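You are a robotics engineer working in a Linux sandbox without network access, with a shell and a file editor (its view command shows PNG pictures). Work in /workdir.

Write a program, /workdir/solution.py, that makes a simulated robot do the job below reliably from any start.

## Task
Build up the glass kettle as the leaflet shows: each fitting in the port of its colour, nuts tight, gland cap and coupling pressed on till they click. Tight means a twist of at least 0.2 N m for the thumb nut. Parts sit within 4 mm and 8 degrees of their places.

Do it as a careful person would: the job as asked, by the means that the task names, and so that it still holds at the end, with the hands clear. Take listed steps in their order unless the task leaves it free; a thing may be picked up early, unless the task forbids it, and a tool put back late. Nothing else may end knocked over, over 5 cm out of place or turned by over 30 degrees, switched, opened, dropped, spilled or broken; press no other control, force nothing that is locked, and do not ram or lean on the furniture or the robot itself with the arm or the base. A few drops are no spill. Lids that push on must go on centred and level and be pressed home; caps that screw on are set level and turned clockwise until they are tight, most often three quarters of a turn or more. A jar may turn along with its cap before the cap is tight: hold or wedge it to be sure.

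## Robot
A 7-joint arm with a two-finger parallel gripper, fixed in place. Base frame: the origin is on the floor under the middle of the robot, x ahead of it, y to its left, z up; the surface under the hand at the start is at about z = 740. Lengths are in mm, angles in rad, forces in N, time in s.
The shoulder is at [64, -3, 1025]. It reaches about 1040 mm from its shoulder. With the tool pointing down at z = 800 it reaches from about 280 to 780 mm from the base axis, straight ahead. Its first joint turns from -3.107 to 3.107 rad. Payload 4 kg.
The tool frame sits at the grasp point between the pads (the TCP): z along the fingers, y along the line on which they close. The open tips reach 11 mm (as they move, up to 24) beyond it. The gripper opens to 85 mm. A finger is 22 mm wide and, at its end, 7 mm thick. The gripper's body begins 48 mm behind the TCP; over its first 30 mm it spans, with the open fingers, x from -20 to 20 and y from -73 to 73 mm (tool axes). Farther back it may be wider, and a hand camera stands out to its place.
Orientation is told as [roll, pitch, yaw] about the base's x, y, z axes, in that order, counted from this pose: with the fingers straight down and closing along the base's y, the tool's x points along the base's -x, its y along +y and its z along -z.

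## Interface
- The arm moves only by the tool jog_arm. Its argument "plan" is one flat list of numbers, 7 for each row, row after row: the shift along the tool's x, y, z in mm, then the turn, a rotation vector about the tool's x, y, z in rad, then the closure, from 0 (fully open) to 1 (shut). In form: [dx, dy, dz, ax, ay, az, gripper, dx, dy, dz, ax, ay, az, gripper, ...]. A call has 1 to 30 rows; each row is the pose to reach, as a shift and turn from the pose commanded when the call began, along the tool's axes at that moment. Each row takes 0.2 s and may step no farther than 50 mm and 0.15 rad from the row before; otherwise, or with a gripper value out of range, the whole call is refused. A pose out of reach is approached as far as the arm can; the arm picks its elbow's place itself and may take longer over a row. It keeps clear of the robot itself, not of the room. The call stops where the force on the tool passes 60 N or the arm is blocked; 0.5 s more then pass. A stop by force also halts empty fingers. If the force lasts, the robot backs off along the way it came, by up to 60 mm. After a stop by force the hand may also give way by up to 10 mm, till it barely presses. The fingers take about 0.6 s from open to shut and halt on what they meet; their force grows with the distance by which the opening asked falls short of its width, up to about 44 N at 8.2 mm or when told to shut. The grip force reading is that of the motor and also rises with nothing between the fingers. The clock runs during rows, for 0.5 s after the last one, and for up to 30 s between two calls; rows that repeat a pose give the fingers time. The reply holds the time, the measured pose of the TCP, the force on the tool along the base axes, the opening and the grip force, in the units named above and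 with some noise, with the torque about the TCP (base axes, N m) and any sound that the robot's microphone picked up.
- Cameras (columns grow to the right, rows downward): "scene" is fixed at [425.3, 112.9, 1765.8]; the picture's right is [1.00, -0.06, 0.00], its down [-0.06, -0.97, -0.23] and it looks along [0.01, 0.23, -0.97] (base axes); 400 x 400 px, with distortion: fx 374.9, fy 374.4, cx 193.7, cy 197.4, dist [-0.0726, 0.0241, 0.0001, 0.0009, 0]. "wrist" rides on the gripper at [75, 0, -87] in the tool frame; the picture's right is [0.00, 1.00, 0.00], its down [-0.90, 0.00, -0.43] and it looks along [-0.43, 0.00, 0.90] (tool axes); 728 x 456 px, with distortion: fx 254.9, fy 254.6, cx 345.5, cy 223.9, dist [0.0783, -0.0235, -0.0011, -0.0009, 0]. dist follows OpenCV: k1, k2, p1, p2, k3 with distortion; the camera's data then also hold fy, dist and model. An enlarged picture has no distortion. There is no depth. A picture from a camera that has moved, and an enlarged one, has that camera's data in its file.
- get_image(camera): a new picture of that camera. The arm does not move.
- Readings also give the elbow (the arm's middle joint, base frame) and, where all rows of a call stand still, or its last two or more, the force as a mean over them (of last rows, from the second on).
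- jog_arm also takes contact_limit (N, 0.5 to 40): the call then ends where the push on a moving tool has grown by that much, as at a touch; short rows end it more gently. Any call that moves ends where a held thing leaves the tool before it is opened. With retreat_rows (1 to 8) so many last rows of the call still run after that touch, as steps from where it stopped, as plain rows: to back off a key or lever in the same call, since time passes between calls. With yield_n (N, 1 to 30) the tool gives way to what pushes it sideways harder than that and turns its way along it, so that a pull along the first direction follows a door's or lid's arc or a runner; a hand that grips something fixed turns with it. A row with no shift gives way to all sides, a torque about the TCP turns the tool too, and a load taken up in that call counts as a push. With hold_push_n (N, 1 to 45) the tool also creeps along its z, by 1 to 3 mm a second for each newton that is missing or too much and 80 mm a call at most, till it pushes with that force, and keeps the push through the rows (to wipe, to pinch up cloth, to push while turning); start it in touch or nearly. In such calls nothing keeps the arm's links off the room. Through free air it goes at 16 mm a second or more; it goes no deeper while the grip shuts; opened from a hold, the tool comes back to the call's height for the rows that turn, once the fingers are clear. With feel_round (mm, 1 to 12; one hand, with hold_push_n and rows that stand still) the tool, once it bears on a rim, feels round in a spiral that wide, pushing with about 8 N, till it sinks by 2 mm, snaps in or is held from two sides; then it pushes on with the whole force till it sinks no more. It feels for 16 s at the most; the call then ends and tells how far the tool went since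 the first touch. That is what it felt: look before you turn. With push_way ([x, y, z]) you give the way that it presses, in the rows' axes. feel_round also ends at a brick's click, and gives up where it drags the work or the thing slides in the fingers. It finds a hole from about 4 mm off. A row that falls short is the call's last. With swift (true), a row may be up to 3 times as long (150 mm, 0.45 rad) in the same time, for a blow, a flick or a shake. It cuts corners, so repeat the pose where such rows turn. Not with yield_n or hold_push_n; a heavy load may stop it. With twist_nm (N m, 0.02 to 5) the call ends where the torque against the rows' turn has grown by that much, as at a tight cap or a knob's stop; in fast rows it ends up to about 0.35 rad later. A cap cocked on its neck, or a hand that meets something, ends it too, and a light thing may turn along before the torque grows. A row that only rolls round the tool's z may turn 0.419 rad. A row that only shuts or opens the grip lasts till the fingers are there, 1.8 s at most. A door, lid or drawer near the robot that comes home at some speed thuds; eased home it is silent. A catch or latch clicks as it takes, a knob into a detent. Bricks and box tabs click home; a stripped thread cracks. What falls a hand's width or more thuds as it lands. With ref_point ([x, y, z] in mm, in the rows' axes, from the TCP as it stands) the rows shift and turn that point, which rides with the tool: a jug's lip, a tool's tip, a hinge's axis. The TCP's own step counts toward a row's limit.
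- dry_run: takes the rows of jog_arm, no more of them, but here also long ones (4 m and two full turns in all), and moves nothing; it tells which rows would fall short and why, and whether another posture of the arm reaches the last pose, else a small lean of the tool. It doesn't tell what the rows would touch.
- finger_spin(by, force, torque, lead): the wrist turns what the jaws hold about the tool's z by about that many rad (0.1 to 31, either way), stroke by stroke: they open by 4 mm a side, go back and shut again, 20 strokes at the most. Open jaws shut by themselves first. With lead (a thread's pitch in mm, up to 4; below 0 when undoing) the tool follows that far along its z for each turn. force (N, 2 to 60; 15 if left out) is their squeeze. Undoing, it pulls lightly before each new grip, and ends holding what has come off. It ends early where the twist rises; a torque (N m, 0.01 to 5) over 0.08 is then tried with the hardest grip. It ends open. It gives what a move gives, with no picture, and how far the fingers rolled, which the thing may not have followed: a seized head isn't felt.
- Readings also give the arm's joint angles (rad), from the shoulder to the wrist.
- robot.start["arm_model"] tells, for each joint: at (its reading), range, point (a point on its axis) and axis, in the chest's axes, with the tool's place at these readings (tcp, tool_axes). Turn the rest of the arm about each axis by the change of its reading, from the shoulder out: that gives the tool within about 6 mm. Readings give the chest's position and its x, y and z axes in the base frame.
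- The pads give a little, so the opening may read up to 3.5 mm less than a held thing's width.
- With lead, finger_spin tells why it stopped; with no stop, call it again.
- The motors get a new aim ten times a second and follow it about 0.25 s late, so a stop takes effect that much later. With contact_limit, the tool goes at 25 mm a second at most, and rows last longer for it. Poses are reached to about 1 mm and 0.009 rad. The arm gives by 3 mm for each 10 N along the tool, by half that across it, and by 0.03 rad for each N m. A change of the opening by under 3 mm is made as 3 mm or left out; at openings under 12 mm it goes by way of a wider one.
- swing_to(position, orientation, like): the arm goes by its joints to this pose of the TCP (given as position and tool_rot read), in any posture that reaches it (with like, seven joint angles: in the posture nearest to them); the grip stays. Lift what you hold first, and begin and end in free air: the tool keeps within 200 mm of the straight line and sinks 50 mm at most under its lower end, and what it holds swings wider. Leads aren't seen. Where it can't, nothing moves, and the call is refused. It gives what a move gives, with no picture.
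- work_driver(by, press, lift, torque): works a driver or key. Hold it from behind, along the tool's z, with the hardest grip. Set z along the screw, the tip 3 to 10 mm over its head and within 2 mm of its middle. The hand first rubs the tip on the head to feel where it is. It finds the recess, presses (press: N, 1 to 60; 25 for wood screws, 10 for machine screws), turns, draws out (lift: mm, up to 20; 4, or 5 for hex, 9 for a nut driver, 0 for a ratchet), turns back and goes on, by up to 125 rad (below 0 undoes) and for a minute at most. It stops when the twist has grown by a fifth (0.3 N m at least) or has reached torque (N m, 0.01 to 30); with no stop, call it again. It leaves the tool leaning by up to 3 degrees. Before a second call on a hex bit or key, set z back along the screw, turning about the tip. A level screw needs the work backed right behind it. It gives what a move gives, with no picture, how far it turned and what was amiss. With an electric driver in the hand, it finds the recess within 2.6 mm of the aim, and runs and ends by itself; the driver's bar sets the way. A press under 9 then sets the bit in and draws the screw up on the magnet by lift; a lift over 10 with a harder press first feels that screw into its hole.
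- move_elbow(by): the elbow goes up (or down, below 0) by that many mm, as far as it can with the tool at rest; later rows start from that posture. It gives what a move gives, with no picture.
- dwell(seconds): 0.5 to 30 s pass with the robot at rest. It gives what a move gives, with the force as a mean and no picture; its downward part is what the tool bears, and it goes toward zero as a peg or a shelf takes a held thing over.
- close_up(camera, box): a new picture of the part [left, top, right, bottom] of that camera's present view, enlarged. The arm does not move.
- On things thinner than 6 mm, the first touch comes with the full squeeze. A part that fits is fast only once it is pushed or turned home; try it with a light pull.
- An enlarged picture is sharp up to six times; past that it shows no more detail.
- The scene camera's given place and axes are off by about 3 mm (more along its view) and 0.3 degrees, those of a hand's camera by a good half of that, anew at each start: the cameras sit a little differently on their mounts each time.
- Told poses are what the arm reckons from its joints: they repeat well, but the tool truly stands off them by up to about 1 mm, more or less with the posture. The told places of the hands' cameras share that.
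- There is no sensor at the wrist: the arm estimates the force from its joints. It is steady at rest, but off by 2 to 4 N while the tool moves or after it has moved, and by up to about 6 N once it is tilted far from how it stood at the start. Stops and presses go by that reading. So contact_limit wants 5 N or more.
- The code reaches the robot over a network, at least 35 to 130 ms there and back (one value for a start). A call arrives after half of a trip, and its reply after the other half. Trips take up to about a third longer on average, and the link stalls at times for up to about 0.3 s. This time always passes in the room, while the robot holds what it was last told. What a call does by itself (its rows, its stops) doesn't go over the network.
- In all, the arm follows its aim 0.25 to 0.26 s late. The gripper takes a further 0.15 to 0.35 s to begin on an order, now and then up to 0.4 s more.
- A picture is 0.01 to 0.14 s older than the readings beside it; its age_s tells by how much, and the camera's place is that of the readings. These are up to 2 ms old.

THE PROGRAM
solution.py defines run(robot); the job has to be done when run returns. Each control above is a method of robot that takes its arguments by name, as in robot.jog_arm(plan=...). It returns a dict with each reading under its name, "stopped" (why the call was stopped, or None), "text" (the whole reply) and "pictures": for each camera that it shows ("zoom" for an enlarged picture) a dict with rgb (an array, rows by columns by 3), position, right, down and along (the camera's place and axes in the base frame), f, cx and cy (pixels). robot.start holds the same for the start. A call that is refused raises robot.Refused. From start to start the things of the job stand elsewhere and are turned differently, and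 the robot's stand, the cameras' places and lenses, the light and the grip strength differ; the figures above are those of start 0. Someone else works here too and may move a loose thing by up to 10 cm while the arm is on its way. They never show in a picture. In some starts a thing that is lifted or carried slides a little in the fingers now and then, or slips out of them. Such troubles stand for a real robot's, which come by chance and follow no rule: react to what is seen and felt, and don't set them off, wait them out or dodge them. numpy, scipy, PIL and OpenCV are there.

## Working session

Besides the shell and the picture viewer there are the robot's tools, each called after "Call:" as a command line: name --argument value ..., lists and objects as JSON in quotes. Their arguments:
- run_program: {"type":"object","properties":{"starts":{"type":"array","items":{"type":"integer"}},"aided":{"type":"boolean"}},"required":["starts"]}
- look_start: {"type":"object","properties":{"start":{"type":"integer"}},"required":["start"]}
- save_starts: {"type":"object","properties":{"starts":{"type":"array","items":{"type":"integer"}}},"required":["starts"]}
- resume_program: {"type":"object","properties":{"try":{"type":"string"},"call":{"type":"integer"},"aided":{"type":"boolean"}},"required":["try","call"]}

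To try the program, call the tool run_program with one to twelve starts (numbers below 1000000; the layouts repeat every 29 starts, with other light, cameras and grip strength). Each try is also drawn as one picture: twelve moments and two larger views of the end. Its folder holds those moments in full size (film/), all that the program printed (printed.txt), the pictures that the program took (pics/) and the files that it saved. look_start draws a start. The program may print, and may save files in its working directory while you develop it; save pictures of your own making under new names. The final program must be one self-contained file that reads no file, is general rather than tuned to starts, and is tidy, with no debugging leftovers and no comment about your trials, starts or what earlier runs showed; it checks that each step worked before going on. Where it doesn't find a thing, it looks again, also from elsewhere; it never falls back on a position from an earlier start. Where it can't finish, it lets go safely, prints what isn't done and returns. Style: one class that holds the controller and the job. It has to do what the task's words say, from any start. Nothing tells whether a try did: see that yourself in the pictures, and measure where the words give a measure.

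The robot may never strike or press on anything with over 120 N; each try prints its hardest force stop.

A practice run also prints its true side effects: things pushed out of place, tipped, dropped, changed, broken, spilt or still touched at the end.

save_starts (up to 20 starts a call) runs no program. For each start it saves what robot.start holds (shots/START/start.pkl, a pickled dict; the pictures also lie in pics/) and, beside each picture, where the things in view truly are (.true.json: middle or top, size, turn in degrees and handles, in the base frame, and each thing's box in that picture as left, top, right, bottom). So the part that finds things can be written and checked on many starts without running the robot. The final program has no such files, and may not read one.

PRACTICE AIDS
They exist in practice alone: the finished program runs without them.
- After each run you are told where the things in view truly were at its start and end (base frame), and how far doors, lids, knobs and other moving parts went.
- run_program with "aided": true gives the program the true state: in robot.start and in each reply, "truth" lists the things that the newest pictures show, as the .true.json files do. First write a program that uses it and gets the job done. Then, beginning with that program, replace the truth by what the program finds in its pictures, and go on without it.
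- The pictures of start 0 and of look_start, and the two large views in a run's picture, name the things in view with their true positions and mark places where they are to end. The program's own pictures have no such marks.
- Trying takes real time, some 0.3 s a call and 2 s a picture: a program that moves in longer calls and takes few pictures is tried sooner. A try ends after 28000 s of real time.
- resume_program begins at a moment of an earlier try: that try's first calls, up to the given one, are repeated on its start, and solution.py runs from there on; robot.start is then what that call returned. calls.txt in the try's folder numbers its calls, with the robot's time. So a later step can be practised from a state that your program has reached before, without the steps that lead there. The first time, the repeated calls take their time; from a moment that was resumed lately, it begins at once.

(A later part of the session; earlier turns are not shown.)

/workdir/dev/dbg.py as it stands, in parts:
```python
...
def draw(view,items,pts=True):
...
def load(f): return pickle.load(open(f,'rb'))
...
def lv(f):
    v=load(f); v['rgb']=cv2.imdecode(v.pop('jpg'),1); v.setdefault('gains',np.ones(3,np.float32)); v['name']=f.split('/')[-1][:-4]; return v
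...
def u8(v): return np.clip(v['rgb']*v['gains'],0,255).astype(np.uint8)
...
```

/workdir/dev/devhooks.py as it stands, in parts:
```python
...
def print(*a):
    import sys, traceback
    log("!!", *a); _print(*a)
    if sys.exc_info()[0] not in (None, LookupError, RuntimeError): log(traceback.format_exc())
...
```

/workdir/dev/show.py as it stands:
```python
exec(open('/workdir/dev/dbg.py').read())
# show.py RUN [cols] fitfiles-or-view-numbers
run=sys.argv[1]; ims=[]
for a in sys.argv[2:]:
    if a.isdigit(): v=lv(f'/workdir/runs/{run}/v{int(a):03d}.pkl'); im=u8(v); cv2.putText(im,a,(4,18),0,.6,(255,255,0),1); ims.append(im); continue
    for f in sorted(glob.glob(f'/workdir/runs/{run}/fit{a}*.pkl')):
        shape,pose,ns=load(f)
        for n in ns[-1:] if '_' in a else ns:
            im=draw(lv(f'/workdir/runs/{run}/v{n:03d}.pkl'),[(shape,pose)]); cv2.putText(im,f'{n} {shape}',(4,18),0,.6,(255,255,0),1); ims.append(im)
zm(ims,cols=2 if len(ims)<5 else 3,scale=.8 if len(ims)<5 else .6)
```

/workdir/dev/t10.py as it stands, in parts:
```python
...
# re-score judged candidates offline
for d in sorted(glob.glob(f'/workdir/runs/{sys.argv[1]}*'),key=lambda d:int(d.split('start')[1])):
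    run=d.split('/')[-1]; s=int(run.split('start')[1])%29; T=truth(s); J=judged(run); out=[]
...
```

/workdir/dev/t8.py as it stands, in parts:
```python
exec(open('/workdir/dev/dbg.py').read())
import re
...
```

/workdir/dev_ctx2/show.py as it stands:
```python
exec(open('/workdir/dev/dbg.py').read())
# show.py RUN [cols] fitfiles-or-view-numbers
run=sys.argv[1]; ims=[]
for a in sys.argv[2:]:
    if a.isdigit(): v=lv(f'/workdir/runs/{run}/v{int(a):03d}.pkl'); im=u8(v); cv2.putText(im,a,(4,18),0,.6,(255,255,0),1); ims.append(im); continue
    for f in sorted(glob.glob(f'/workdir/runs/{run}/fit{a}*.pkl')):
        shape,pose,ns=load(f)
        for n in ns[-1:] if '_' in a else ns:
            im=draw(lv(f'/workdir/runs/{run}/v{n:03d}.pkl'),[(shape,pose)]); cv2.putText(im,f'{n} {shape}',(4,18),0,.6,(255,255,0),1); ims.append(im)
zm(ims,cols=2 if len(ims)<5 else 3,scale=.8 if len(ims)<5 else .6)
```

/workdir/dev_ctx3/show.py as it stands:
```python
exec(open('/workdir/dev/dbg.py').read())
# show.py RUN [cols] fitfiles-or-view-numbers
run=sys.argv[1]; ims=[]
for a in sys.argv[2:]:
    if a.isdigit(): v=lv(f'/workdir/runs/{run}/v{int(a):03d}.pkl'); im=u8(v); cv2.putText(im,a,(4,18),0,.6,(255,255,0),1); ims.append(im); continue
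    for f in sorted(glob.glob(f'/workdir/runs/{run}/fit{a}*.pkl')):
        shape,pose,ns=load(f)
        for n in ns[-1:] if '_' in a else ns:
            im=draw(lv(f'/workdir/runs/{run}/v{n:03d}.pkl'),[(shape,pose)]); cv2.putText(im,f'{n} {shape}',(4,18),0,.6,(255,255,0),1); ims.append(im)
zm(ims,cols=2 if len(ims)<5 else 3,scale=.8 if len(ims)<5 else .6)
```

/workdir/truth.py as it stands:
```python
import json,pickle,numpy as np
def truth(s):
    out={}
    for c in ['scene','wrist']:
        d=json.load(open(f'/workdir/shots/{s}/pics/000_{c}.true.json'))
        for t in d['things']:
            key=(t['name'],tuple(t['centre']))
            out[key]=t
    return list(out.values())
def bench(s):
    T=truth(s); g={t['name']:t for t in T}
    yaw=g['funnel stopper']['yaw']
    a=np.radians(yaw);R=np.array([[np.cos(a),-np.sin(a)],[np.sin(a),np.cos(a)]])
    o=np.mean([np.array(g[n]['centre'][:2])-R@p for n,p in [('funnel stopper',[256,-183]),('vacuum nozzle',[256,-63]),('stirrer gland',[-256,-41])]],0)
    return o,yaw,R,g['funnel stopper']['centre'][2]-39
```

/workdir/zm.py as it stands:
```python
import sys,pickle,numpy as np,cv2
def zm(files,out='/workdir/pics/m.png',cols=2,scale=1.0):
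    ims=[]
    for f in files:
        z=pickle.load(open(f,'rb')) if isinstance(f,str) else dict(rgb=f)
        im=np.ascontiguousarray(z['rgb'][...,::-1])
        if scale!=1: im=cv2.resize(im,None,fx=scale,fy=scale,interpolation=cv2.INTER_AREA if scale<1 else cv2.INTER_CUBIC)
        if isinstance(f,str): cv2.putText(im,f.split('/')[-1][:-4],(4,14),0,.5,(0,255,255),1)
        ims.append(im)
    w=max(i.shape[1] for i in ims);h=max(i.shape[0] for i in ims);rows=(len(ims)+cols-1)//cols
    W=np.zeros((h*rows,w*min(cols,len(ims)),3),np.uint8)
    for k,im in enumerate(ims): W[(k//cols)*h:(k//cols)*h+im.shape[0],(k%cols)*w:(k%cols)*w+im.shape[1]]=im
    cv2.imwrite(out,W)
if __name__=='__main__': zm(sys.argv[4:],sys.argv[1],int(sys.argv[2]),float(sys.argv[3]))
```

Call:
run_program --starts '[29,30,31,33,37,42]'

```text
start 29: the program ran to its end; ended at 1974 s after 1502 calls; force stops 0; side effects: none; picture: runs/024_start29/film.png
truly, at the start (base frame, mm): paddle stirrer middle [551.0, 563.0, 755.0], turned 75.0 degrees; seal ring middle [414.0, 166.0, 746.0], turned -135.0 degrees; head plate middle [232.0, 379.0, 762.0], turned 129.0 degrees; stirrer gland middle [234.0, 561.0, 817.0], turned -45.0 degrees; thermometer pocket middle [321.0, 484.0, 749.0], turned 158.0 degrees; stem thermometer middle [352.0, 291.0, 750.0], turned -25.0 degrees; dropping funnel middle [671.0, 237.0, 757.0], turned -165.0 degrees; funnel stopper middle [496.0, 98.0, 779.0], turned -45.0 degrees; coil condenser middle [595.0, 101.0, 803.0], turned -172.0 degrees; vacuum nozzle middle [581.0, 183.0, 788.0], turned -45.0 degrees; gland cap middle [376.0, 631.0, 747.0], turned -59.0 degrees; stirrer coupling middle [561.0, 363.0, 751.0], turned -20.0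 degrees; thumb nut middle [538.0, 275.0, 748.0], turned 6.0 degrees; thumb nut middle [621.0, 389.0, 748.0], turned -8.0 degrees; thumb nut middle [404.0, 545.0, 748.0], turned 23.0 degrees; glass kettle middle [444.0, 409.0, 810.0], turned -45.0 degrees
truly, at the end (base frame, mm): paddle stirrer middle [443.0, 409.0, 856.0], turned 43.0 degrees; seal ring middle [442.0, 410.0, 846.0], turned 14.0 degrees; head plate middle [451.0, 417.0, 874.0], turned -46.0 degrees; stirrer gland middle [443.0, 409.0, 897.0], turned 59.0 degrees; thermometer pocket middle [321.0, 484.0, 749.0], turned 158.0 degrees; stem thermometer middle [352.0, 291.0, 750.0], turned -25.0 degrees; dropping funnel middle [671.0, 237.0, 757.0], turned -165.0 degrees; funnel stopper middle [496.0, 98.0, 779.0], turned -45.0 degrees; coil condenser middle [226.0, 365.0, 759.0], turned 45.0 degrees; vacuum nozzle middle [446.0, 212.0, 764.0], turned 136.0 degrees; gland cap middle [443.0, 409.0, 919.0], turned 89.0 degrees; stirrer coupling middle [456.0, 970.0, 751.0], turned 173.0 degrees; thumb nut middle [460.0, 339.0, 871.0], turned 25.0 degrees; thumb nut middle [374.0, 429.0, 871.0], turned 175.0 degrees; thumb nut middle [495.0, 459.0, 871.0], turned 44.0 degrees
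Trying again: the nut 3 needs another grip.
Trying again: the nut 3 needs another grip.
Trying again: the coupling doesn't sit in its place.
Trying again: the coupling isn't where it was.
Trying again: the fingers missed the coupling.
Trying again: the fingers can't get round the coupling.
Trying again: there is no way to take the coupling.
Trying again: the coupling isn't to be found.
Trying again: the coupling isn't where it was.
Trying again: the coupling isn't to be found.
Stopped: the coupling can't be fitted. Not fitted: coupling, pocket, thermometer, funnel, stopper, condenser, nozzle.

start 30: the program ran to its end; ended at 2419 s after 1297 calls; force stops 1, the hardest at 60 N; side effects: none; picture: runs/024_start30/film.png
truly, at the start (base frame, mm): paddle stirrer middle [655.0, 7.0, 755.0], turned -118.0 degrees; seal ring middle [495.0, -265.0, 746.0], turned -90.0 degrees; head plate middle [502.0, 5.0, 762.0], turned 90.0 degrees; stirrer gland middle [612.0, 131.0, 817.0], turned -90.0 degrees; thermometer pocket middle [412.0, 102.0, 749.0], turned 16.0 degrees; stem thermometer middle [550.0, 131.0, 789.0], turned -90.0 degrees; dropping funnel middle [506.0, -427.0, 757.0], turned 90.0 degrees; funnel stopper middle [470.0, -381.0, 779.0], turned -90.0 degrees; coil condenser middle [683.0, -330.0, 803.0], turned 53.0 degrees; vacuum nozzle middle [590.0, -381.0, 788.0], turned -90.0 degrees; gland cap middle [735.0, 130.0, 747.0], turned -17.0 degrees; stirrer coupling middle [408.0, -145.0, 751.0], turned -176.0 degrees; thumb nut middle [512.0, -115.0, 748.0], turned 5.0 degrees; thumb nut middle [798.0, -283.0, 748.0], turned -95.0 degrees; thumb nut middle [693.0, 66.0, 748.0], turned -54.0 degrees; collar nut middle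 [590.0, 297.0, 753.0], turned -90.0 degrees
truly, at the end (base frame, mm): seal ring middle [557.0, -132.0, 846.0], turned 107.0 degrees; head plate middle [569.0, -131.0, 874.0], turned -88.0 degrees; stirrer gland middle [559.0, -132.0, 897.0], turned 122.0 degrees; thermometer pocket middle [793.0, -38.0, 749.0], turned 117.0 degrees; stem thermometer middle [550.0, 131.0, 789.0], turned -90.0 degrees; dropping funnel middle [506.0, -427.0, 757.0], turned 90.0 degrees; funnel stopper middle [470.0, -381.0, 779.0], turned -90.0 degrees; coil condenser middle [708.0, -250.0, 754.0], turned 171.0 degrees; vacuum nozzle middle [590.0, -381.0, 788.0], turned -90.0 degrees; gland cap middle [559.0, -132.0, 919.0], turned -121.0 degrees; stirrer coupling middle [559.0, -131.0, 943.0], turned 101.0 degrees; thumb nut middle [523.0, -195.0, 871.0], turned 165.0 degrees; thumb nut middle [520.0, -70.0, 871.0], turned -166.0 degrees; thumb nut middle [629.0, -130.0, 870.0], turned 161.0 degrees; glass kettle middle [557.0, -132.0, 810.0], turned -88.0 degrees
Trying again: the fingers can't get round the nut 2.
Trying again: the fingers can't get round the nut 2.
Trying again: the fingers can't get round the nut 2.
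Trying again: the thermometer isn't where it was.
Trying again: the gland needs another grip.
Trying again: the cap needs another grip.
Trying again: the pocket doesn't go in.
Trying again: the pocket slipped out of the fingers.
Trying again: the pocket doesn't go in.
Trying again: the pocket doesn't go in.
Trying again: the pocket doesn't go in.
Trying again: the pocket doesn't go in.
Trying again: the pocket doesn't go in.
Trying again: the pocket doesn't sit in its place.
Trying again: the plate isn't where it was.
Trying again: the pocket isn't where it was.
Stopped: the pocket can't be fitted. Not fitted: pocket, thermometer, funnel, stopper, condenser, nozzle.

start 31: the program ran to its end; ended at 755 s after 637 calls; force stops 0; side effects: none; picture: runs/024_start31/film.png
truly, at the start (base frame, mm): paddle stirrer middle [670.0, 13.0, 762.0], turned -153.0 degrees; seal ring middle [320.0, -231.0, 746.0], turned -91.0 degrees; head plate middle [338.0, 59.0, 762.0], turned 94.0 degrees; stirrer gland middle [462.0, 181.0, 817.0], turned -90.0 degrees; thermometer pocket middle [369.0, -85.0, 749.0], turned -110.0 degrees; stem thermometer middle [461.0, 281.0, 785.0], turned -102.0 degrees; dropping funnel middle [532.0, -231.0, 756.0], turned 150.0 degrees; funnel stopper middle [320.0, -331.0, 779.0], turned -90.0 degrees; coil condenser middle [647.0, -184.0, 803.0], turned -106.0 degrees; vacuum nozzle middle [440.0, -331.0, 788.0], turned -90.0 degrees; gland cap middle [570.0, 175.0, 747.0], turned -100.0 degrees; stirrer coupling middle [458.0, -215.0, 751.0], turned -20.0 degrees; thumb nut middle [475.0, 62.0, 748.0], turned -121.0 degrees; thumb nut middle [634.0, -213.0, 748.0], turned -104.0 degrees; thumb nut middle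 [680.0, -10.0, 748.0], turned -138.0 degrees; collar nut middle [440.0, 347.0, 753.0], turned -90.0 degrees
truly, at the end (base frame, mm): paddle stirrer middle [670.0, 13.0, 762.0], turned -153.0 degrees; seal ring middle [503.0, -74.0, 846.0], turned 103.0 degrees; head plate middle [338.0, 59.0, 762.0], turned 94.0 degrees; stirrer gland middle [462.0, 181.0, 817.0], turned -90.0 degrees; thermometer pocket middle [369.0, -85.0, 749.0], turned -110.0 degrees; stem thermometer middle [461.0, 281.0, 785.0], turned -102.0 degrees; dropping funnel middle [532.0, -231.0, 756.0], turned 150.0 degrees; funnel stopper middle [320.0, -331.0, 779.0], turned -90.0 degrees; coil condenser middle [647.0, -184.0, 803.0], turned -106.0 degrees; vacuum nozzle middle [440.0, -331.0, 788.0], turned -90.0 degrees; gland cap middle [570.0, 175.0, 747.0], turned -100.0 degrees; stirrer coupling middle [458.0, -215.0, 751.0], turned -20.0 degrees; thumb nut middle [475.0, 62.0, 748.0], turned -121.0 degrees; thumb nut middle [634.0, -213.0, 748.0], turned -104.0 degrees; thumb nut middle [680.0, -10.0, 748.0], turned -138.0 degrees; leaflet middle [824.0, -75.0, 873.0], turned -90.0 degrees
Trying again: the stirrer needs another grip.
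Trying again: the stirrer isn't where it was.
Trying again: the stirrer isn't where it was.
Trying again: the fingers missed the stirrer.
Trying again: the fingers can't get round the stirrer.
Trying again: the fingers missed the stirrer.
Trying again: the stirrer isn't where it was.
Trying again: the fingers missed the stirrer.
Trying again: there is no way to take the stirrer.
Trying again: the stirrer isn't where it was.
Stopped: the stirrer can't be fitted. Not fitted: stirrer, plate, nut 1, nut 2, nut 3, gland, cap, coupling, pocket, thermometer, funnel, stopper, condenser, nozzle.

start 33: the program ran to its end; ended at 841 s after 631 calls; force stops 0; side effects: none; picture: runs/024_start33/film.png
truly, at the start (base frame, mm): paddle stirrer middle [647.0, 381.0, 755.0], turned -138.0 degrees; seal ring middle [527.0, 69.0, 746.0], turned -36.0 degrees; head plate middle [328.0, 252.0, 762.0], turned 55.0 degrees; stirrer gland middle [340.0, 455.0, 817.0], turned -45.0 degrees; thermometer pocket middle [421.0, 411.0, 749.0], turned 51.0 degrees; stem thermometer middle [494.0, 493.0, 750.0], turned -12.0 degrees; dropping funnel middle [798.0, 215.0, 757.0], turned 9.0 degrees; funnel stopper middle [602.0, -8.0, 779.0], turned -45.0 degrees; coil condenser middle [670.0, 289.0, 757.0], turned 30.0 degrees; vacuum nozzle middle [687.0, 77.0, 788.0], turned -45.0 degrees; gland cap middle [703.0, 281.0, 747.0], turned 137.0 degrees; stirrer coupling middle [395.0, 153.0, 751.0], turned -96.0 degrees; thumb nut middle [461.0, 217.0, 748.0], turned 124.0 degrees; thumb nut middle [647.0, 168.0, 748.0], turned -51.0 degrees; thumb nut middle [758.0, 70.0, 748.0], turned -120.0 degrees; collar nut middle [207.0, 556.0, 753.0], turned -45.0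 degrees
truly, at the end (base frame, mm): paddle stirrer middle [523.0, 314.0, 842.0], turned 88.0 degrees; seal ring middle [550.0, 302.0, 846.0], turned 9.0 degrees; head plate middle [328.0, 252.0, 762.0], turned 55.0 degrees; stirrer gland middle [340.0, 455.0, 817.0], turned -45.0 degrees; thermometer pocket middle [421.0, 411.0, 749.0], turned 51.0 degrees; stem thermometer middle [494.0, 493.0, 750.0], turned -12.0 degrees; dropping funnel middle [798.0, 215.0, 757.0], turned 9.0 degrees; funnel stopper middle [602.0, -8.0, 779.0], turned -45.0 degrees; coil condenser middle [720.0, 321.0, 754.0], turned -129.0 degrees; vacuum nozzle middle [687.0, 77.0, 788.0], turned -45.0 degrees; gland cap middle [760.0, 316.0, 747.0], turned 145.0 degrees; stirrer coupling middle [395.0, 153.0, 751.0], turned -96.0 degrees; thumb nut middle [461.0, 217.0, 748.0], turned 124.0 degrees; thumb nut middle [647.0, 168.0, 748.0], turned -51.0 degrees; thumb nut middle [758.0, 70.0, 748.0], turned -120.0 degrees; leaflet middle [739.0, 540.0, 873.0], turned -45.0 degrees
Trying again: the stirrer doesn't go in.
Trying again: the stirrer isn't where it was.
Trying again: the stirrer isn't where it was.
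Trying again: the stirrer doesn't sit in its place.
Trying again: the stirrer isn't where it was.
Trying again: the stirrer isn't where it was.
Trying again: the stirrer isn't where it was.
Trying again: the stirrer isn't where it was.
Trying again: the fingers missed the stirrer.
Trying again: the fingers missed the stirrer.
Stopped: the stirrer can't be fitted. Not fitted: stirrer, plate, nut 1, nut 2, nut 3, gland, cap, coupling, pocket, thermometer, funnel, stopper, condenser, nozzle.

start 37: the program ran to its end; ended at 803 s after 532 calls; force stops 0; side effects: none; picture: runs/024_start37/film.png
truly, at the start (base frame, mm): paddle stirrer middle [539.0, -339.0, 755.0], turned 47.0 degrees; seal ring middle [64.0, -408.0, 746.0], turned 50.0 degrees; head plate middle [245.0, -232.0, 762.0], turned 48.0 degrees; stirrer gland middle [419.0, -234.0, 817.0], turned -135.0 degrees; thermometer pocket middle [332.0, -146.0, 790.0], turned -135.0 degrees; stem thermometer middle [301.0, -90.0, 750.0], turned -105.0 degrees; dropping funnel middle [105.0, -675.0, 758.0], turned 106.0 degrees; funnel stopper middle [-43.0, -496.0, 779.0], turned -135.0 degrees; coil condenser middle [371.0, -526.0, 803.0], turned 140.0 degrees; vacuum nozzle middle [42.0, -581.0, 788.0], turned -135.0 degrees; gland cap middle [410.0, -470.0, 747.0], turned -153.0 degrees; stirrer coupling middle [134.0, -318.0, 751.0], turned -47.0 degrees; thumb nut middle [367.0, -330.0, 748.0], turned 161.0 degrees; thumb nut middle [313.0, -589.0, 748.0], turned 93.0 degrees; thumb nut middle [39.0, -698.0, 748.0], turned -76.0 degrees; glass kettle middle [267.0, -444.0, 810.0], turned -135.0 degrees
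truly, at the end (base frame, mm): paddle stirrer middle [243.0, -460.0, 842.0], turned -24.0 degrees; seal ring middle [267.0, -445.0, 846.0], turned -69.0 degrees; head plate middle [245.0, -232.0, 762.0], turned 48.0 degrees; stirrer gland middle [419.0, -234.0, 817.0], turned -135.0 degrees; thermometer pocket middle [332.0, -146.0, 790.0], turned -135.0 degrees; stem thermometer middle [301.0, -90.0, 750.0], turned -105.0 degrees; dropping funnel middle [105.0, -675.0, 758.0], turned 106.0 degrees; funnel stopper middle [-43.0, -496.0, 779.0], turned -135.0 degrees; coil condenser middle [371.0, -526.0, 803.0], turned 140.0 degrees; vacuum nozzle middle [42.0, -581.0, 788.0], turned -135.0 degrees; gland cap middle [410.0, -470.0, 747.0], turned -153.0 degrees; stirrer coupling middle [134.0, -318.0, 751.0], turned -47.0 degrees; thumb nut middle [313.0, -589.0, 748.0], turned 93.0 degrees; thumb nut middle [39.0, -698.0, 748.0], turned -76.0 degrees; green plug middle [-29.0, -689.0, 747.0], turned -122.0 degrees; red plug middle [-52.0, -649.0, 747.0], turned -138.0 degrees
Trying again: the kettle isn't where it was.
Trying again: the stirrer isn't where it was.
Trying again: the kettle isn't where it was.
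Trying again: the kettle isn't where it was.
Trying again: the kettle isn't where it was.
Trying again: the kettle isn't where it was.
Trying again: the stirrer doesn't sit in its place.
Trying again: the stirrer isn't where it was.
Trying again: the fingers missed the stirrer.
Trying again: the stirrer isn't where it was.
Stopped: the stirrer can't be fitted. Not fitted: stirrer, plate, nut 1, nut 2, nut 3, gland, cap, coupling, pocket, thermometer, funnel, stopper, condenser, nozzle.

start 42: the program ran to its end; ended at 720 s after 587 calls; force stops 0; side effects: none; picture: runs/024_start42/film.png
truly, at the start (base frame, mm): paddle stirrer middle [475.0, 463.0, 763.0], turned 145.0 degrees; seal ring middle [503.0, 8.0, 746.0], turned 117.0 degrees; head plate middle [316.0, 252.0, 762.0], turned 135.0 degrees; stirrer gland middle [305.0, 419.0, 817.0], turned -45.0 degrees; thermometer pocket middle [181.0, 292.0, 749.0], turned 1.0 degrees; stem thermometer middle [435.0, 547.0, 750.0], turned 135.0 degrees; dropping funnel middle [674.0, 171.0, 757.0], turned -1.0 degrees; funnel stopper middle [566.0, -43.0, 779.0], turned -45.0 degrees; coil condenser middle [654.0, -51.0, 803.0], turned 39.0 degrees; vacuum nozzle middle [651.0, 42.0, 788.0], turned -45.0 degrees; gland cap middle [590.0, 442.0, 747.0], turned -58.0 degrees; stirrer coupling middle [451.0, 142.0, 751.0], turned 22.0 degrees; thumb nut middle [366.0, 441.0, 748.0], turned 54.0 degrees; thumb nut middle [686.0, 295.0, 748.0], turned 78.0 degrees; thumb nut middle [346.0, 366.0, 748.0], turned 50.0 degrees; glass kettle middle [515.0, 267.0, 810.0], turned -45.0 degrees
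truly, at the end (base frame, mm): paddle stirrer middle [486.0, 463.0, 755.0], turned 166.0 degrees; seal ring middle [515.0, 267.0, 846.0], turned -137.0 degrees; head plate middle [316.0, 252.0, 762.0], turned 135.0 degrees; stirrer gland middle [305.0, 419.0, 817.0], turned -45.0 degrees; thermometer pocket middle [181.0, 292.0, 749.0], turned 1.0 degrees; stem thermometer middle [435.0, 547.0, 750.0], turned 135.0 degrees; dropping funnel middle [674.0, 171.0, 757.0], turned -1.0 degrees; funnel stopper middle [566.0, -43.0, 779.0], turned -45.0 degrees; coil condenser middle [654.0, -51.0, 803.0], turned 39.0 degrees; vacuum nozzle middle [651.0, 42.0, 788.0], turned -45.0 degrees; gland cap middle [590.0, 442.0, 747.0], turned -58.0 degrees; stirrer coupling middle [451.0, 142.0, 751.0], turned 22.0 degrees; thumb nut middle [366.0, 441.0, 748.0], turned 54.0 degrees; thumb nut middle [686.0, 295.0, 748.0], turned 78.0 degrees; thumb nut middle [346.0, 366.0, 748.0], turned 50.0 degrees; leaflet middle [742.0, 494.0, 873.0], turned -45.0 degrees
Trying again: the stirrer needs another grip.
Trying again: the stirrer isn't where it was.
Trying again: the fingers missed the stirrer.
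Trying again: the stirrer isn't where it was.
Trying again: the stirrer isn't where it was.
Trying again: the fingers missed the stirrer.
Trying again: the fingers can't get round the stirrer.
Trying again: there is no way to take the stirrer.
Trying again: the stirrer isn't where it was.
Trying again: the stirrer isn't where it was.
Stopped: the stirrer can't be fitted. Not fitted: stirrer, plate, nut 1, nut 2, nut 3, gland, cap, coupling, pocket, thermometer, funnel, stopper, condenser, nozzle.
```

```bash
cd /workdir; sort -k4 -n /tmp/mem.log | tail -1; python3 dev/t8.py 024; cat > S <<'E'
#!/bin/bash
# S RUN [from-regex [to-regex]]: events only
W=${W:-170} ./L $1 | sed -n "/${2:-SURVEY}/,/${3:-ENDX}/p" | grep -E "PLAN|MEAS|HELD|INSERT|CHECK|SCREW|PRESS|!!|Trace|END|SURVEY|KETTLE|state|JUDGE|LYING|stopped in.*(force|block|left|short)|heard" | sed -E 's/ +/ /g'
E
chmod +x S; ./S 024_start42 | head -70
```

```text
17:47:45 Mem:            3984        1790        1484          13         943        2193 5.05 2.47 1.16 13/158 5684
024_start29 !!plat 1.23| !!ring 1.76| !!coup 1.76|1.11 stop 1.90|1.70~ nozz 1.76|1.38~ !!nut 1.66,1.62,1.60| funn 1.55| pock 1.60| !!cond 1.08|1.36 !!stir 1.19|1.00 ther 1.32|.92 !!cap 1.30|1.33~ !!glan 1.07|.65 ['CANDS cpu 37 37', 'CANDS cpu 0 0']
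024_start30 plat 1.14| ring 1.86| coup 1.71| stop 1.85|1.61~ nozz 1.74|1.39~ nut 1.65,1.63,1.63| funn 1.61| pock 1.63| !!cond |.57~ stir .94|.66 !!ther |.94 cap 1.30|1.02 glan .98|.60 ['CANDS cpu 35 35', 'CANDS cpu 6 2']
024_start31 plat 1.23| ring 1.84| coup 1.80| stop 1.85|1.63~ nozz 1.77|1.42~ nut 1.66,1.65,1.13|1.37~ funn 1.69| pock 1.59| cond 1.10| stir .99|.88 ther 1.34|.96 cap 1.29|1.19~ glan 1.03|.51 ['CANDS cpu 36 42', 'CANDS cpu 8 8']
024_start33 plat 1.24| ring 1.86| coup 1.77| stop 1.86|1.61~ nozz 1.77|1.44~ nut 1.75,1.62,1.61|1.32~ funn 1.70|1.14 pock 1.54| cond 1.06| stir 1.18|.74 ther 1.29|1.01 cap 1.21|1.10 glan 1.02|.86 ['CANDS cpu 36 41', 'CANDS cpu 8 3']
024_start37 plat 1.20| ring 1.86| coup 1.88| stop 1.84|1.63~ nozz 1.72|1.41~ nut 1.74,1.55,1.36|1.39~ funn 1.55| pock 1.29| cond .92| stir 1.16|.70 !!ther |.96 cap 1.35|1.11~ glan .95|.64 ['CANDS cpu 37 42', 'CANDS cpu 8 1']
024_start42 plat 1.19| ring 1.85| coup 1.86| stop 1.85|1.63~ nozz 1.76|1.32~ nut 1.74,1.59,1.50|1.38~ funn 1.64| pock 1.50| cond 1.23| stir 1.13|.66 ther 1.20|.95 cap 1.34|1.21~ glan 1.01|.54 ['CANDS cpu 36 40', 'CANDS cpu 9 8']
SURVEY cpu 61 19679 512
== state 208 survey
PLAN ring cost 0.92 on [-26. 45.03 26.45] lean 0 pickz -1.00 open 38 rel 38 short 0 cpu 0.3
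MEASURE 214 ring d [-1.05 -0.11 0.14] tilt 1.3 rel [ 176.25 -191.4 -0.19] tiltabs 1.2 support 0.77 like 0.85
JUDGE ring [212,214] [503. 8. 746.] tilt 1 merit 1.75
HELD 224 ring [ 0.68 -0.08 0.42] [-0.02 -1.14 -0.08] support 0.82 cpu 0.1
MEASURE 226 kettle d [ 0.06 -0.02 0.22] tilt 0.0 rel [0.06 0.03 0.22] tiltabs 0.1 support 0.74 like 0.40
INSERT ring True [0.37 0.23 1.2 ]
MEASURE 241 ring d [-0.12 0.17 -0.15] tilt 0.1 rel [-0.21 0.03 99.86] tiltabs 0.1 support 0.97 like 0.84
CHECK ring -0.15
== state 241 ring
PLAN stirrer cost 3.20 on [ 2.59 -18.31 133.5 ] lean 90 pickz -1.00 open 32 rel 32 short 8 cpu 13.5
MEASURE 247 stirrer d [ 0.31 -1.58 -2.53] tilt 2.1 rel [-149.62 19.57 32.86] tiltabs 96.6 support 0.42 like 0.40
JUDGE stirrer [245,247] [475. 461. 762.] tilt 97 merit 0.81
!! Trying again: the stirrer needs another grip.
PLAN stirrer cost 3.89 on [ -6.16 -15.3 130. ] lean 90 pickz -0.86 open 32 rel 32 short 12 cpu 10.5
MEASURE 253 stirrer d [ 0.81 0.82 -0.63] tilt 2.7 rel [-149.64 20.73 32.23] tiltabs 94.1 support 0.40 like 0.21
JUDGE stirrer [251,253] [474. 464. 766.] tilt 94 merit 0.62
!! Trying again: the stirrer isn't where it was.
MEASURE 288 stirrer d [-2.66 1.39 -2.59] tilt 0.3 rel [-151.24 20.61 25.83] tiltabs 92.5 support 0.35 like 0.73
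JUDGE stirrer [269,277,288] [475. 464. 762.] tilt 92 merit 1.09
MEASURE 290 stirrer d [ -0.01 -0.63 -15.58] tilt 0.0 rel [-159.09 170.93 -19.65] tiltabs 0.0 support 0.40 like 0.45
JUDGE stirrer [270,278,290] [519. 505. 829.] tilt 0 merit 0.94
MEASURE 291 stirrer d [ 0.05 -0.42 -0.63] tilt 0.5 rel [-141.03 213.64 150.32] tiltabs 148.8 support 0.27 like 0.38
JUDGE stirrer [271,283,291] [611. 520. 818.] tilt 149 merit 0.66
MEASURE 292 stirrer d [ 5.81 3.33 -15.35] tilt 1.1 rel [-161.05 187.83 -19.94] tiltabs 26.1 support 0.35 like 0.43
JUDGE stirrer [272,280,292] [503. 490. 821.] tilt 26 merit 0.86
MEASURE 293 stirrer d [ 6.03 -3.59 -16.84] tilt 1.3 rel [-145.42 174.57 -19.25] tiltabs 23.2 support 0.43 like 0.50
JUDGE stirrer [273,281,293] [502. 516. 823.] tilt 23 merit 0.96
MEASURE 294 stirrer d [ 1.28 -0.85 -1.99] tilt 0.4 rel [-62.75 264.03 147.81] tiltabs 143.4 support 0.26 like 0.44
JUDGE stirrer [284,294] [712. 502. 815.] tilt 143 merit 0.78
PLAN stirrer cost 0.61 on [ -3.62 0.97 166.51] lean 15 pickz -0.97 open 32 rel 32 short 0 cpu 2.1
MEASURE 300 stirrer d [ 2.44 -1.9 -16.13] tilt 0.0 rel [-162.46 169.63 -16.93] tiltabs 0.0 support 0.36 like 0.36
JUDGE stirrer [298,300] [514. 500. 829.] tilt 0 merit 0.82
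!! Trying again: the fingers missed the stirrer.
MEASURE 350 stirrer d [-1.2 2.77 11.29] tilt 3.0 rel [-151.46 22.3 39.63] tiltabs 95.1 support 0.41 like 0.62
JUDGE stirrer [324,344,350] [475. 466. 771.] tilt 95 merit 1.02
MEASURE 351 stirrer d [-0.04 -0.62 -3.97] tilt 0.0 rel [-190.21 237.18 -10.45] tiltabs 0.0 support 0.30 like 0.38
JUDGE stirrer [325,334,351] [546. 570. 829.] tilt 0 merit 0.72
MEASURE 352 stirrer d [ 1.02 1.13 -16.87] tilt 0.0 rel [-160.91 171.56 -22.91] tiltabs 0.0 support 0.39 like 0.53
JUDGE stirrer [326,335,352] [518. 508. 829.] tilt 0 merit 0.96
MEASURE 345 stirrer d [ 0.62 -0.52 -0.57] tilt 0.4 rel [ 19.83 226.86 179.91] tiltabs 179.5 support 0.33 like 0.25
JUDGE stirrer [327,336,345] [690. 415. 830.] tilt 179 merit 0.60
MEASURE 353 stirrer d [ 2.91 -0.13 -12.56] tilt 0.7 rel [-158.31 180.38 -21.48] tiltabs 14.3 support 0.40 like 0.48
JUDGE stirrer [328,337,353] [507. 502. 827.] tilt 14 merit 0.87
MEASURE 354 stirrer d [ 2.28 11.94 -1.5 ] tilt 0.0 rel [-164.61 59.25 -3.71] tiltabs 0.0 support 0.40 like 0.19
JUDGE stirrer [338,346,354] [441. 428. 829.] tilt 0 merit 0.56
MEASURE 355 stirrer d [ 2.68 -1.13 0.48] tilt 1.8 rel [-193.16 256.86 27.28] tiltabs 94.6 support 0.32 like 0.35
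JUDGE stirrer [329,339,355] [510. 512. 760.] tilt 95 merit 0.69
MEASURE 356 stirrer d [ 2.05 4.38 -9.58] tilt 0.7 rel [-70.74 297.08 139.46] tiltabs 146.8 support 0.31 like 0.42
JUDGE stirrer [330,340,356] [713. 544. 816.] tilt 147 merit 0.74
PLAN stirrer cost 0.66 on [ -1.88 3.25 136.51] lean 15 pickz -0.97 open 32 rel 32 short 0 cpu 2.0
MEASURE 362 stirrer d [ 1.8 -2.51 -10.17] tilt 0.0 rel [-165.44 169.98 -10.96] tiltabs 0.0 support 0.27 like 0.29
JUDGE stirrer [360,362] [514. 508. 829.] tilt 0 merit 0.57
!! Trying again: the stirrer isn't where it was.
MEASURE 394 stirrer d [-2.16 1.36 -2.39] tilt 0.7 rel [-151.19 20.39 25.97] tiltabs 90.9 support 0.31 like 0.68
JUDGE stirrer [376,390,394] [474. 464. 764.] tilt 91 merit 1.07
MEASURE 395 stirrer d [-1.28 1.01 0.08] tilt 0.8 rel [-74.48 294.98 142.18] tiltabs 139.5 support 0.31 like 0.46
JUDGE stirrer [377,391,395] [730. 530. 814.] tilt 140 merit 0.73
MEASURE 392 stirrer d [-5.52 6.46 0.26] tilt 0.0 rel [-72.88 247.82 -0.08] tiltabs 0.0 support 0.29 like 0.11
JUDGE stirrer [378,383,392] [640. 494. 830.] tilt 0 merit 0.42
MEASURE 396 stirrer d [2.93 6.51 7.18] tilt 0.0 rel [-190.41 252.84 4.73] tiltabs 0.0 support 0.27 like 0.26
JUDGE stirrer [379,384,396] [561. 581. 834.] tilt 0 merit 0.54
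MEASURE 397 stirrer d [ 3.51 -2.73 -11.37] tilt 1.0 rel [-169.79 178.76 -8.21] tiltabs 22.8 support 0.15 like 0.32
JUDGE stirrer [380,385,397] [518. 481. 823.] tilt 23 merit 0.49
MEASURE 398 stirrer d [ 8.05 5.38 -0.46] tilt 0.6 rel [-195.85 341.93 1.74] tiltabs 31.7 support 0.28 like 0.32
JUDGE stirrer [381,386,398] [578. 627. 818.] tilt 32 merit 0.54
PLAN stirrer cost 2.69 on [ -1.78 -16.4 159. ] lean 90 pickz -0.97 open 32 rel 32 short 0 cpu 10.9
MEASURE 404 stirrer d [6.94 0.51 6.2 ] tilt 1.4 rel [-146.67 25.68 32.16] tiltabs 89.6 support 0.43 like 0.17
JUDGE stirrer [402,404] [481. 465. 773.] tilt 90 merit 0.61
```

```bash
cd /workdir && python3 dev/show.py 024_start42 247 253 404 300
```

```text
(no output)
```

View /workdir/pics/m.png

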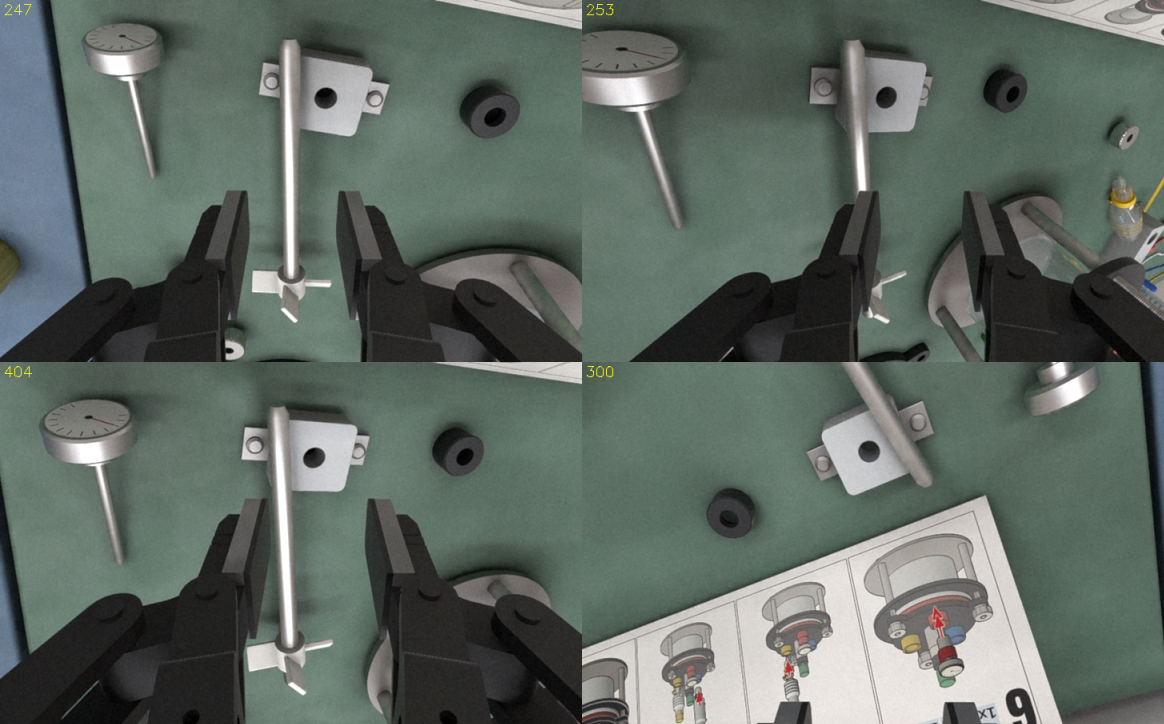

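```bash
cd /workdir && python3 - <<'E'
from truth import *
for s in range(29):
    t=[t for t in truth(s) if t['name']=='paddle stirrer'][0]; o,yaw,R,z=bench(s); print(s,(R.T@(np.array(t['centre'][:2])-o)).round(),t['centre'][2]-740,t['tilt'],round((t['yaw']-yaw+180)%360-180))
E
cat > dev/show.py <<'E'
exec(open('/workdir/dev/dbg.py').read())
# show.py RUN NNN (plain view) | NNN_ (fit overlay on last view) | NNN+ (overlay on all its views); optional shape after _ or +
import re
run=glob.glob(f'/workdir/runs/{sys.argv[1]}')[0]; ims=[]
for a in sys.argv[2:]:
    n,k,sh=re.match(r'(\d+)([_+]?)(.*)',a).groups(); n=int(n)
    if not k: v=lv(f'{run}/v{n:03d}.pkl'); im=u8(v); cv2.putText(im,a,(4,18),0,.6,(255,255,0),1); ims.append(im); continue
    for f in sorted(glob.glob(f'{run}/fit{n:03d}_{sh}*.pkl')):
        shape,pose,ns=load(f)
        for m in ns[-1:] if k=='_' else ns:
            im=draw(lv(f'{run}/v{m:03d}.pkl'),[(shape,pose)]); cv2.putText(im,f'{m} {shape}',(4,18),0,.6,(255,255,0),1); ims.append(im)
zm(ims,cols=2 if len(ims)<5 else 3,scale=.9 if len(ims)<5 else .62)
E
python3 dev/show.py 024_start42 247+ 253+ 404+
```

```text
0 [-34. 185.] 15.0 96 120
1 [-132.    2.] 15.0 96 -28
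2 [-88. 167.] 22.0 90 -63
3 [-135.   64.] 21.0 94 47
4 [ 13. 124.] 15.0 96 -93
5 [  6. 146.] 15.0 96 -91
6 [-105.  118.] 15.0 96 -93
7 [-177.   43.] 15.0 96 -66
8 [-267.  118.] 15.0 96 -178
9 [-262.  137.] 15.0 96 -96
10 [-142.  103.] 24.0 92 -154
11 [-268.    0.] 15.0 96 -102
12 [-243.   44.] 18.0 93 -34
13 [-166.  110.] 23.0 92 -170
14 [-248.   40.] 15.0 96 -22
15 [-227.   37.] 15.0 96 -36
16 [-171.  117.] 15.0 96 118
17 [-238.   18.] 15.0 96 -90
18 [-168.   64.] 15.0 96 -30
19 [-247.  158.] 24.0 92 111
20 [-209.   65.] 15.0 96 85
21 [-247.   77.] 15.0 96 102
22 [135. 111.] 15.0 96 -152
23 [108.  23.] 15.0 96 -173
24 [-10. 121.] 15.0 96 -90
25 [-154.   32.] 15.0 96 -26
26 [-109.  168.] 17.0 98 128
27 [-221.  167.] 15.0 96 23
28 [-170.   49.] 15.0 96 82
```

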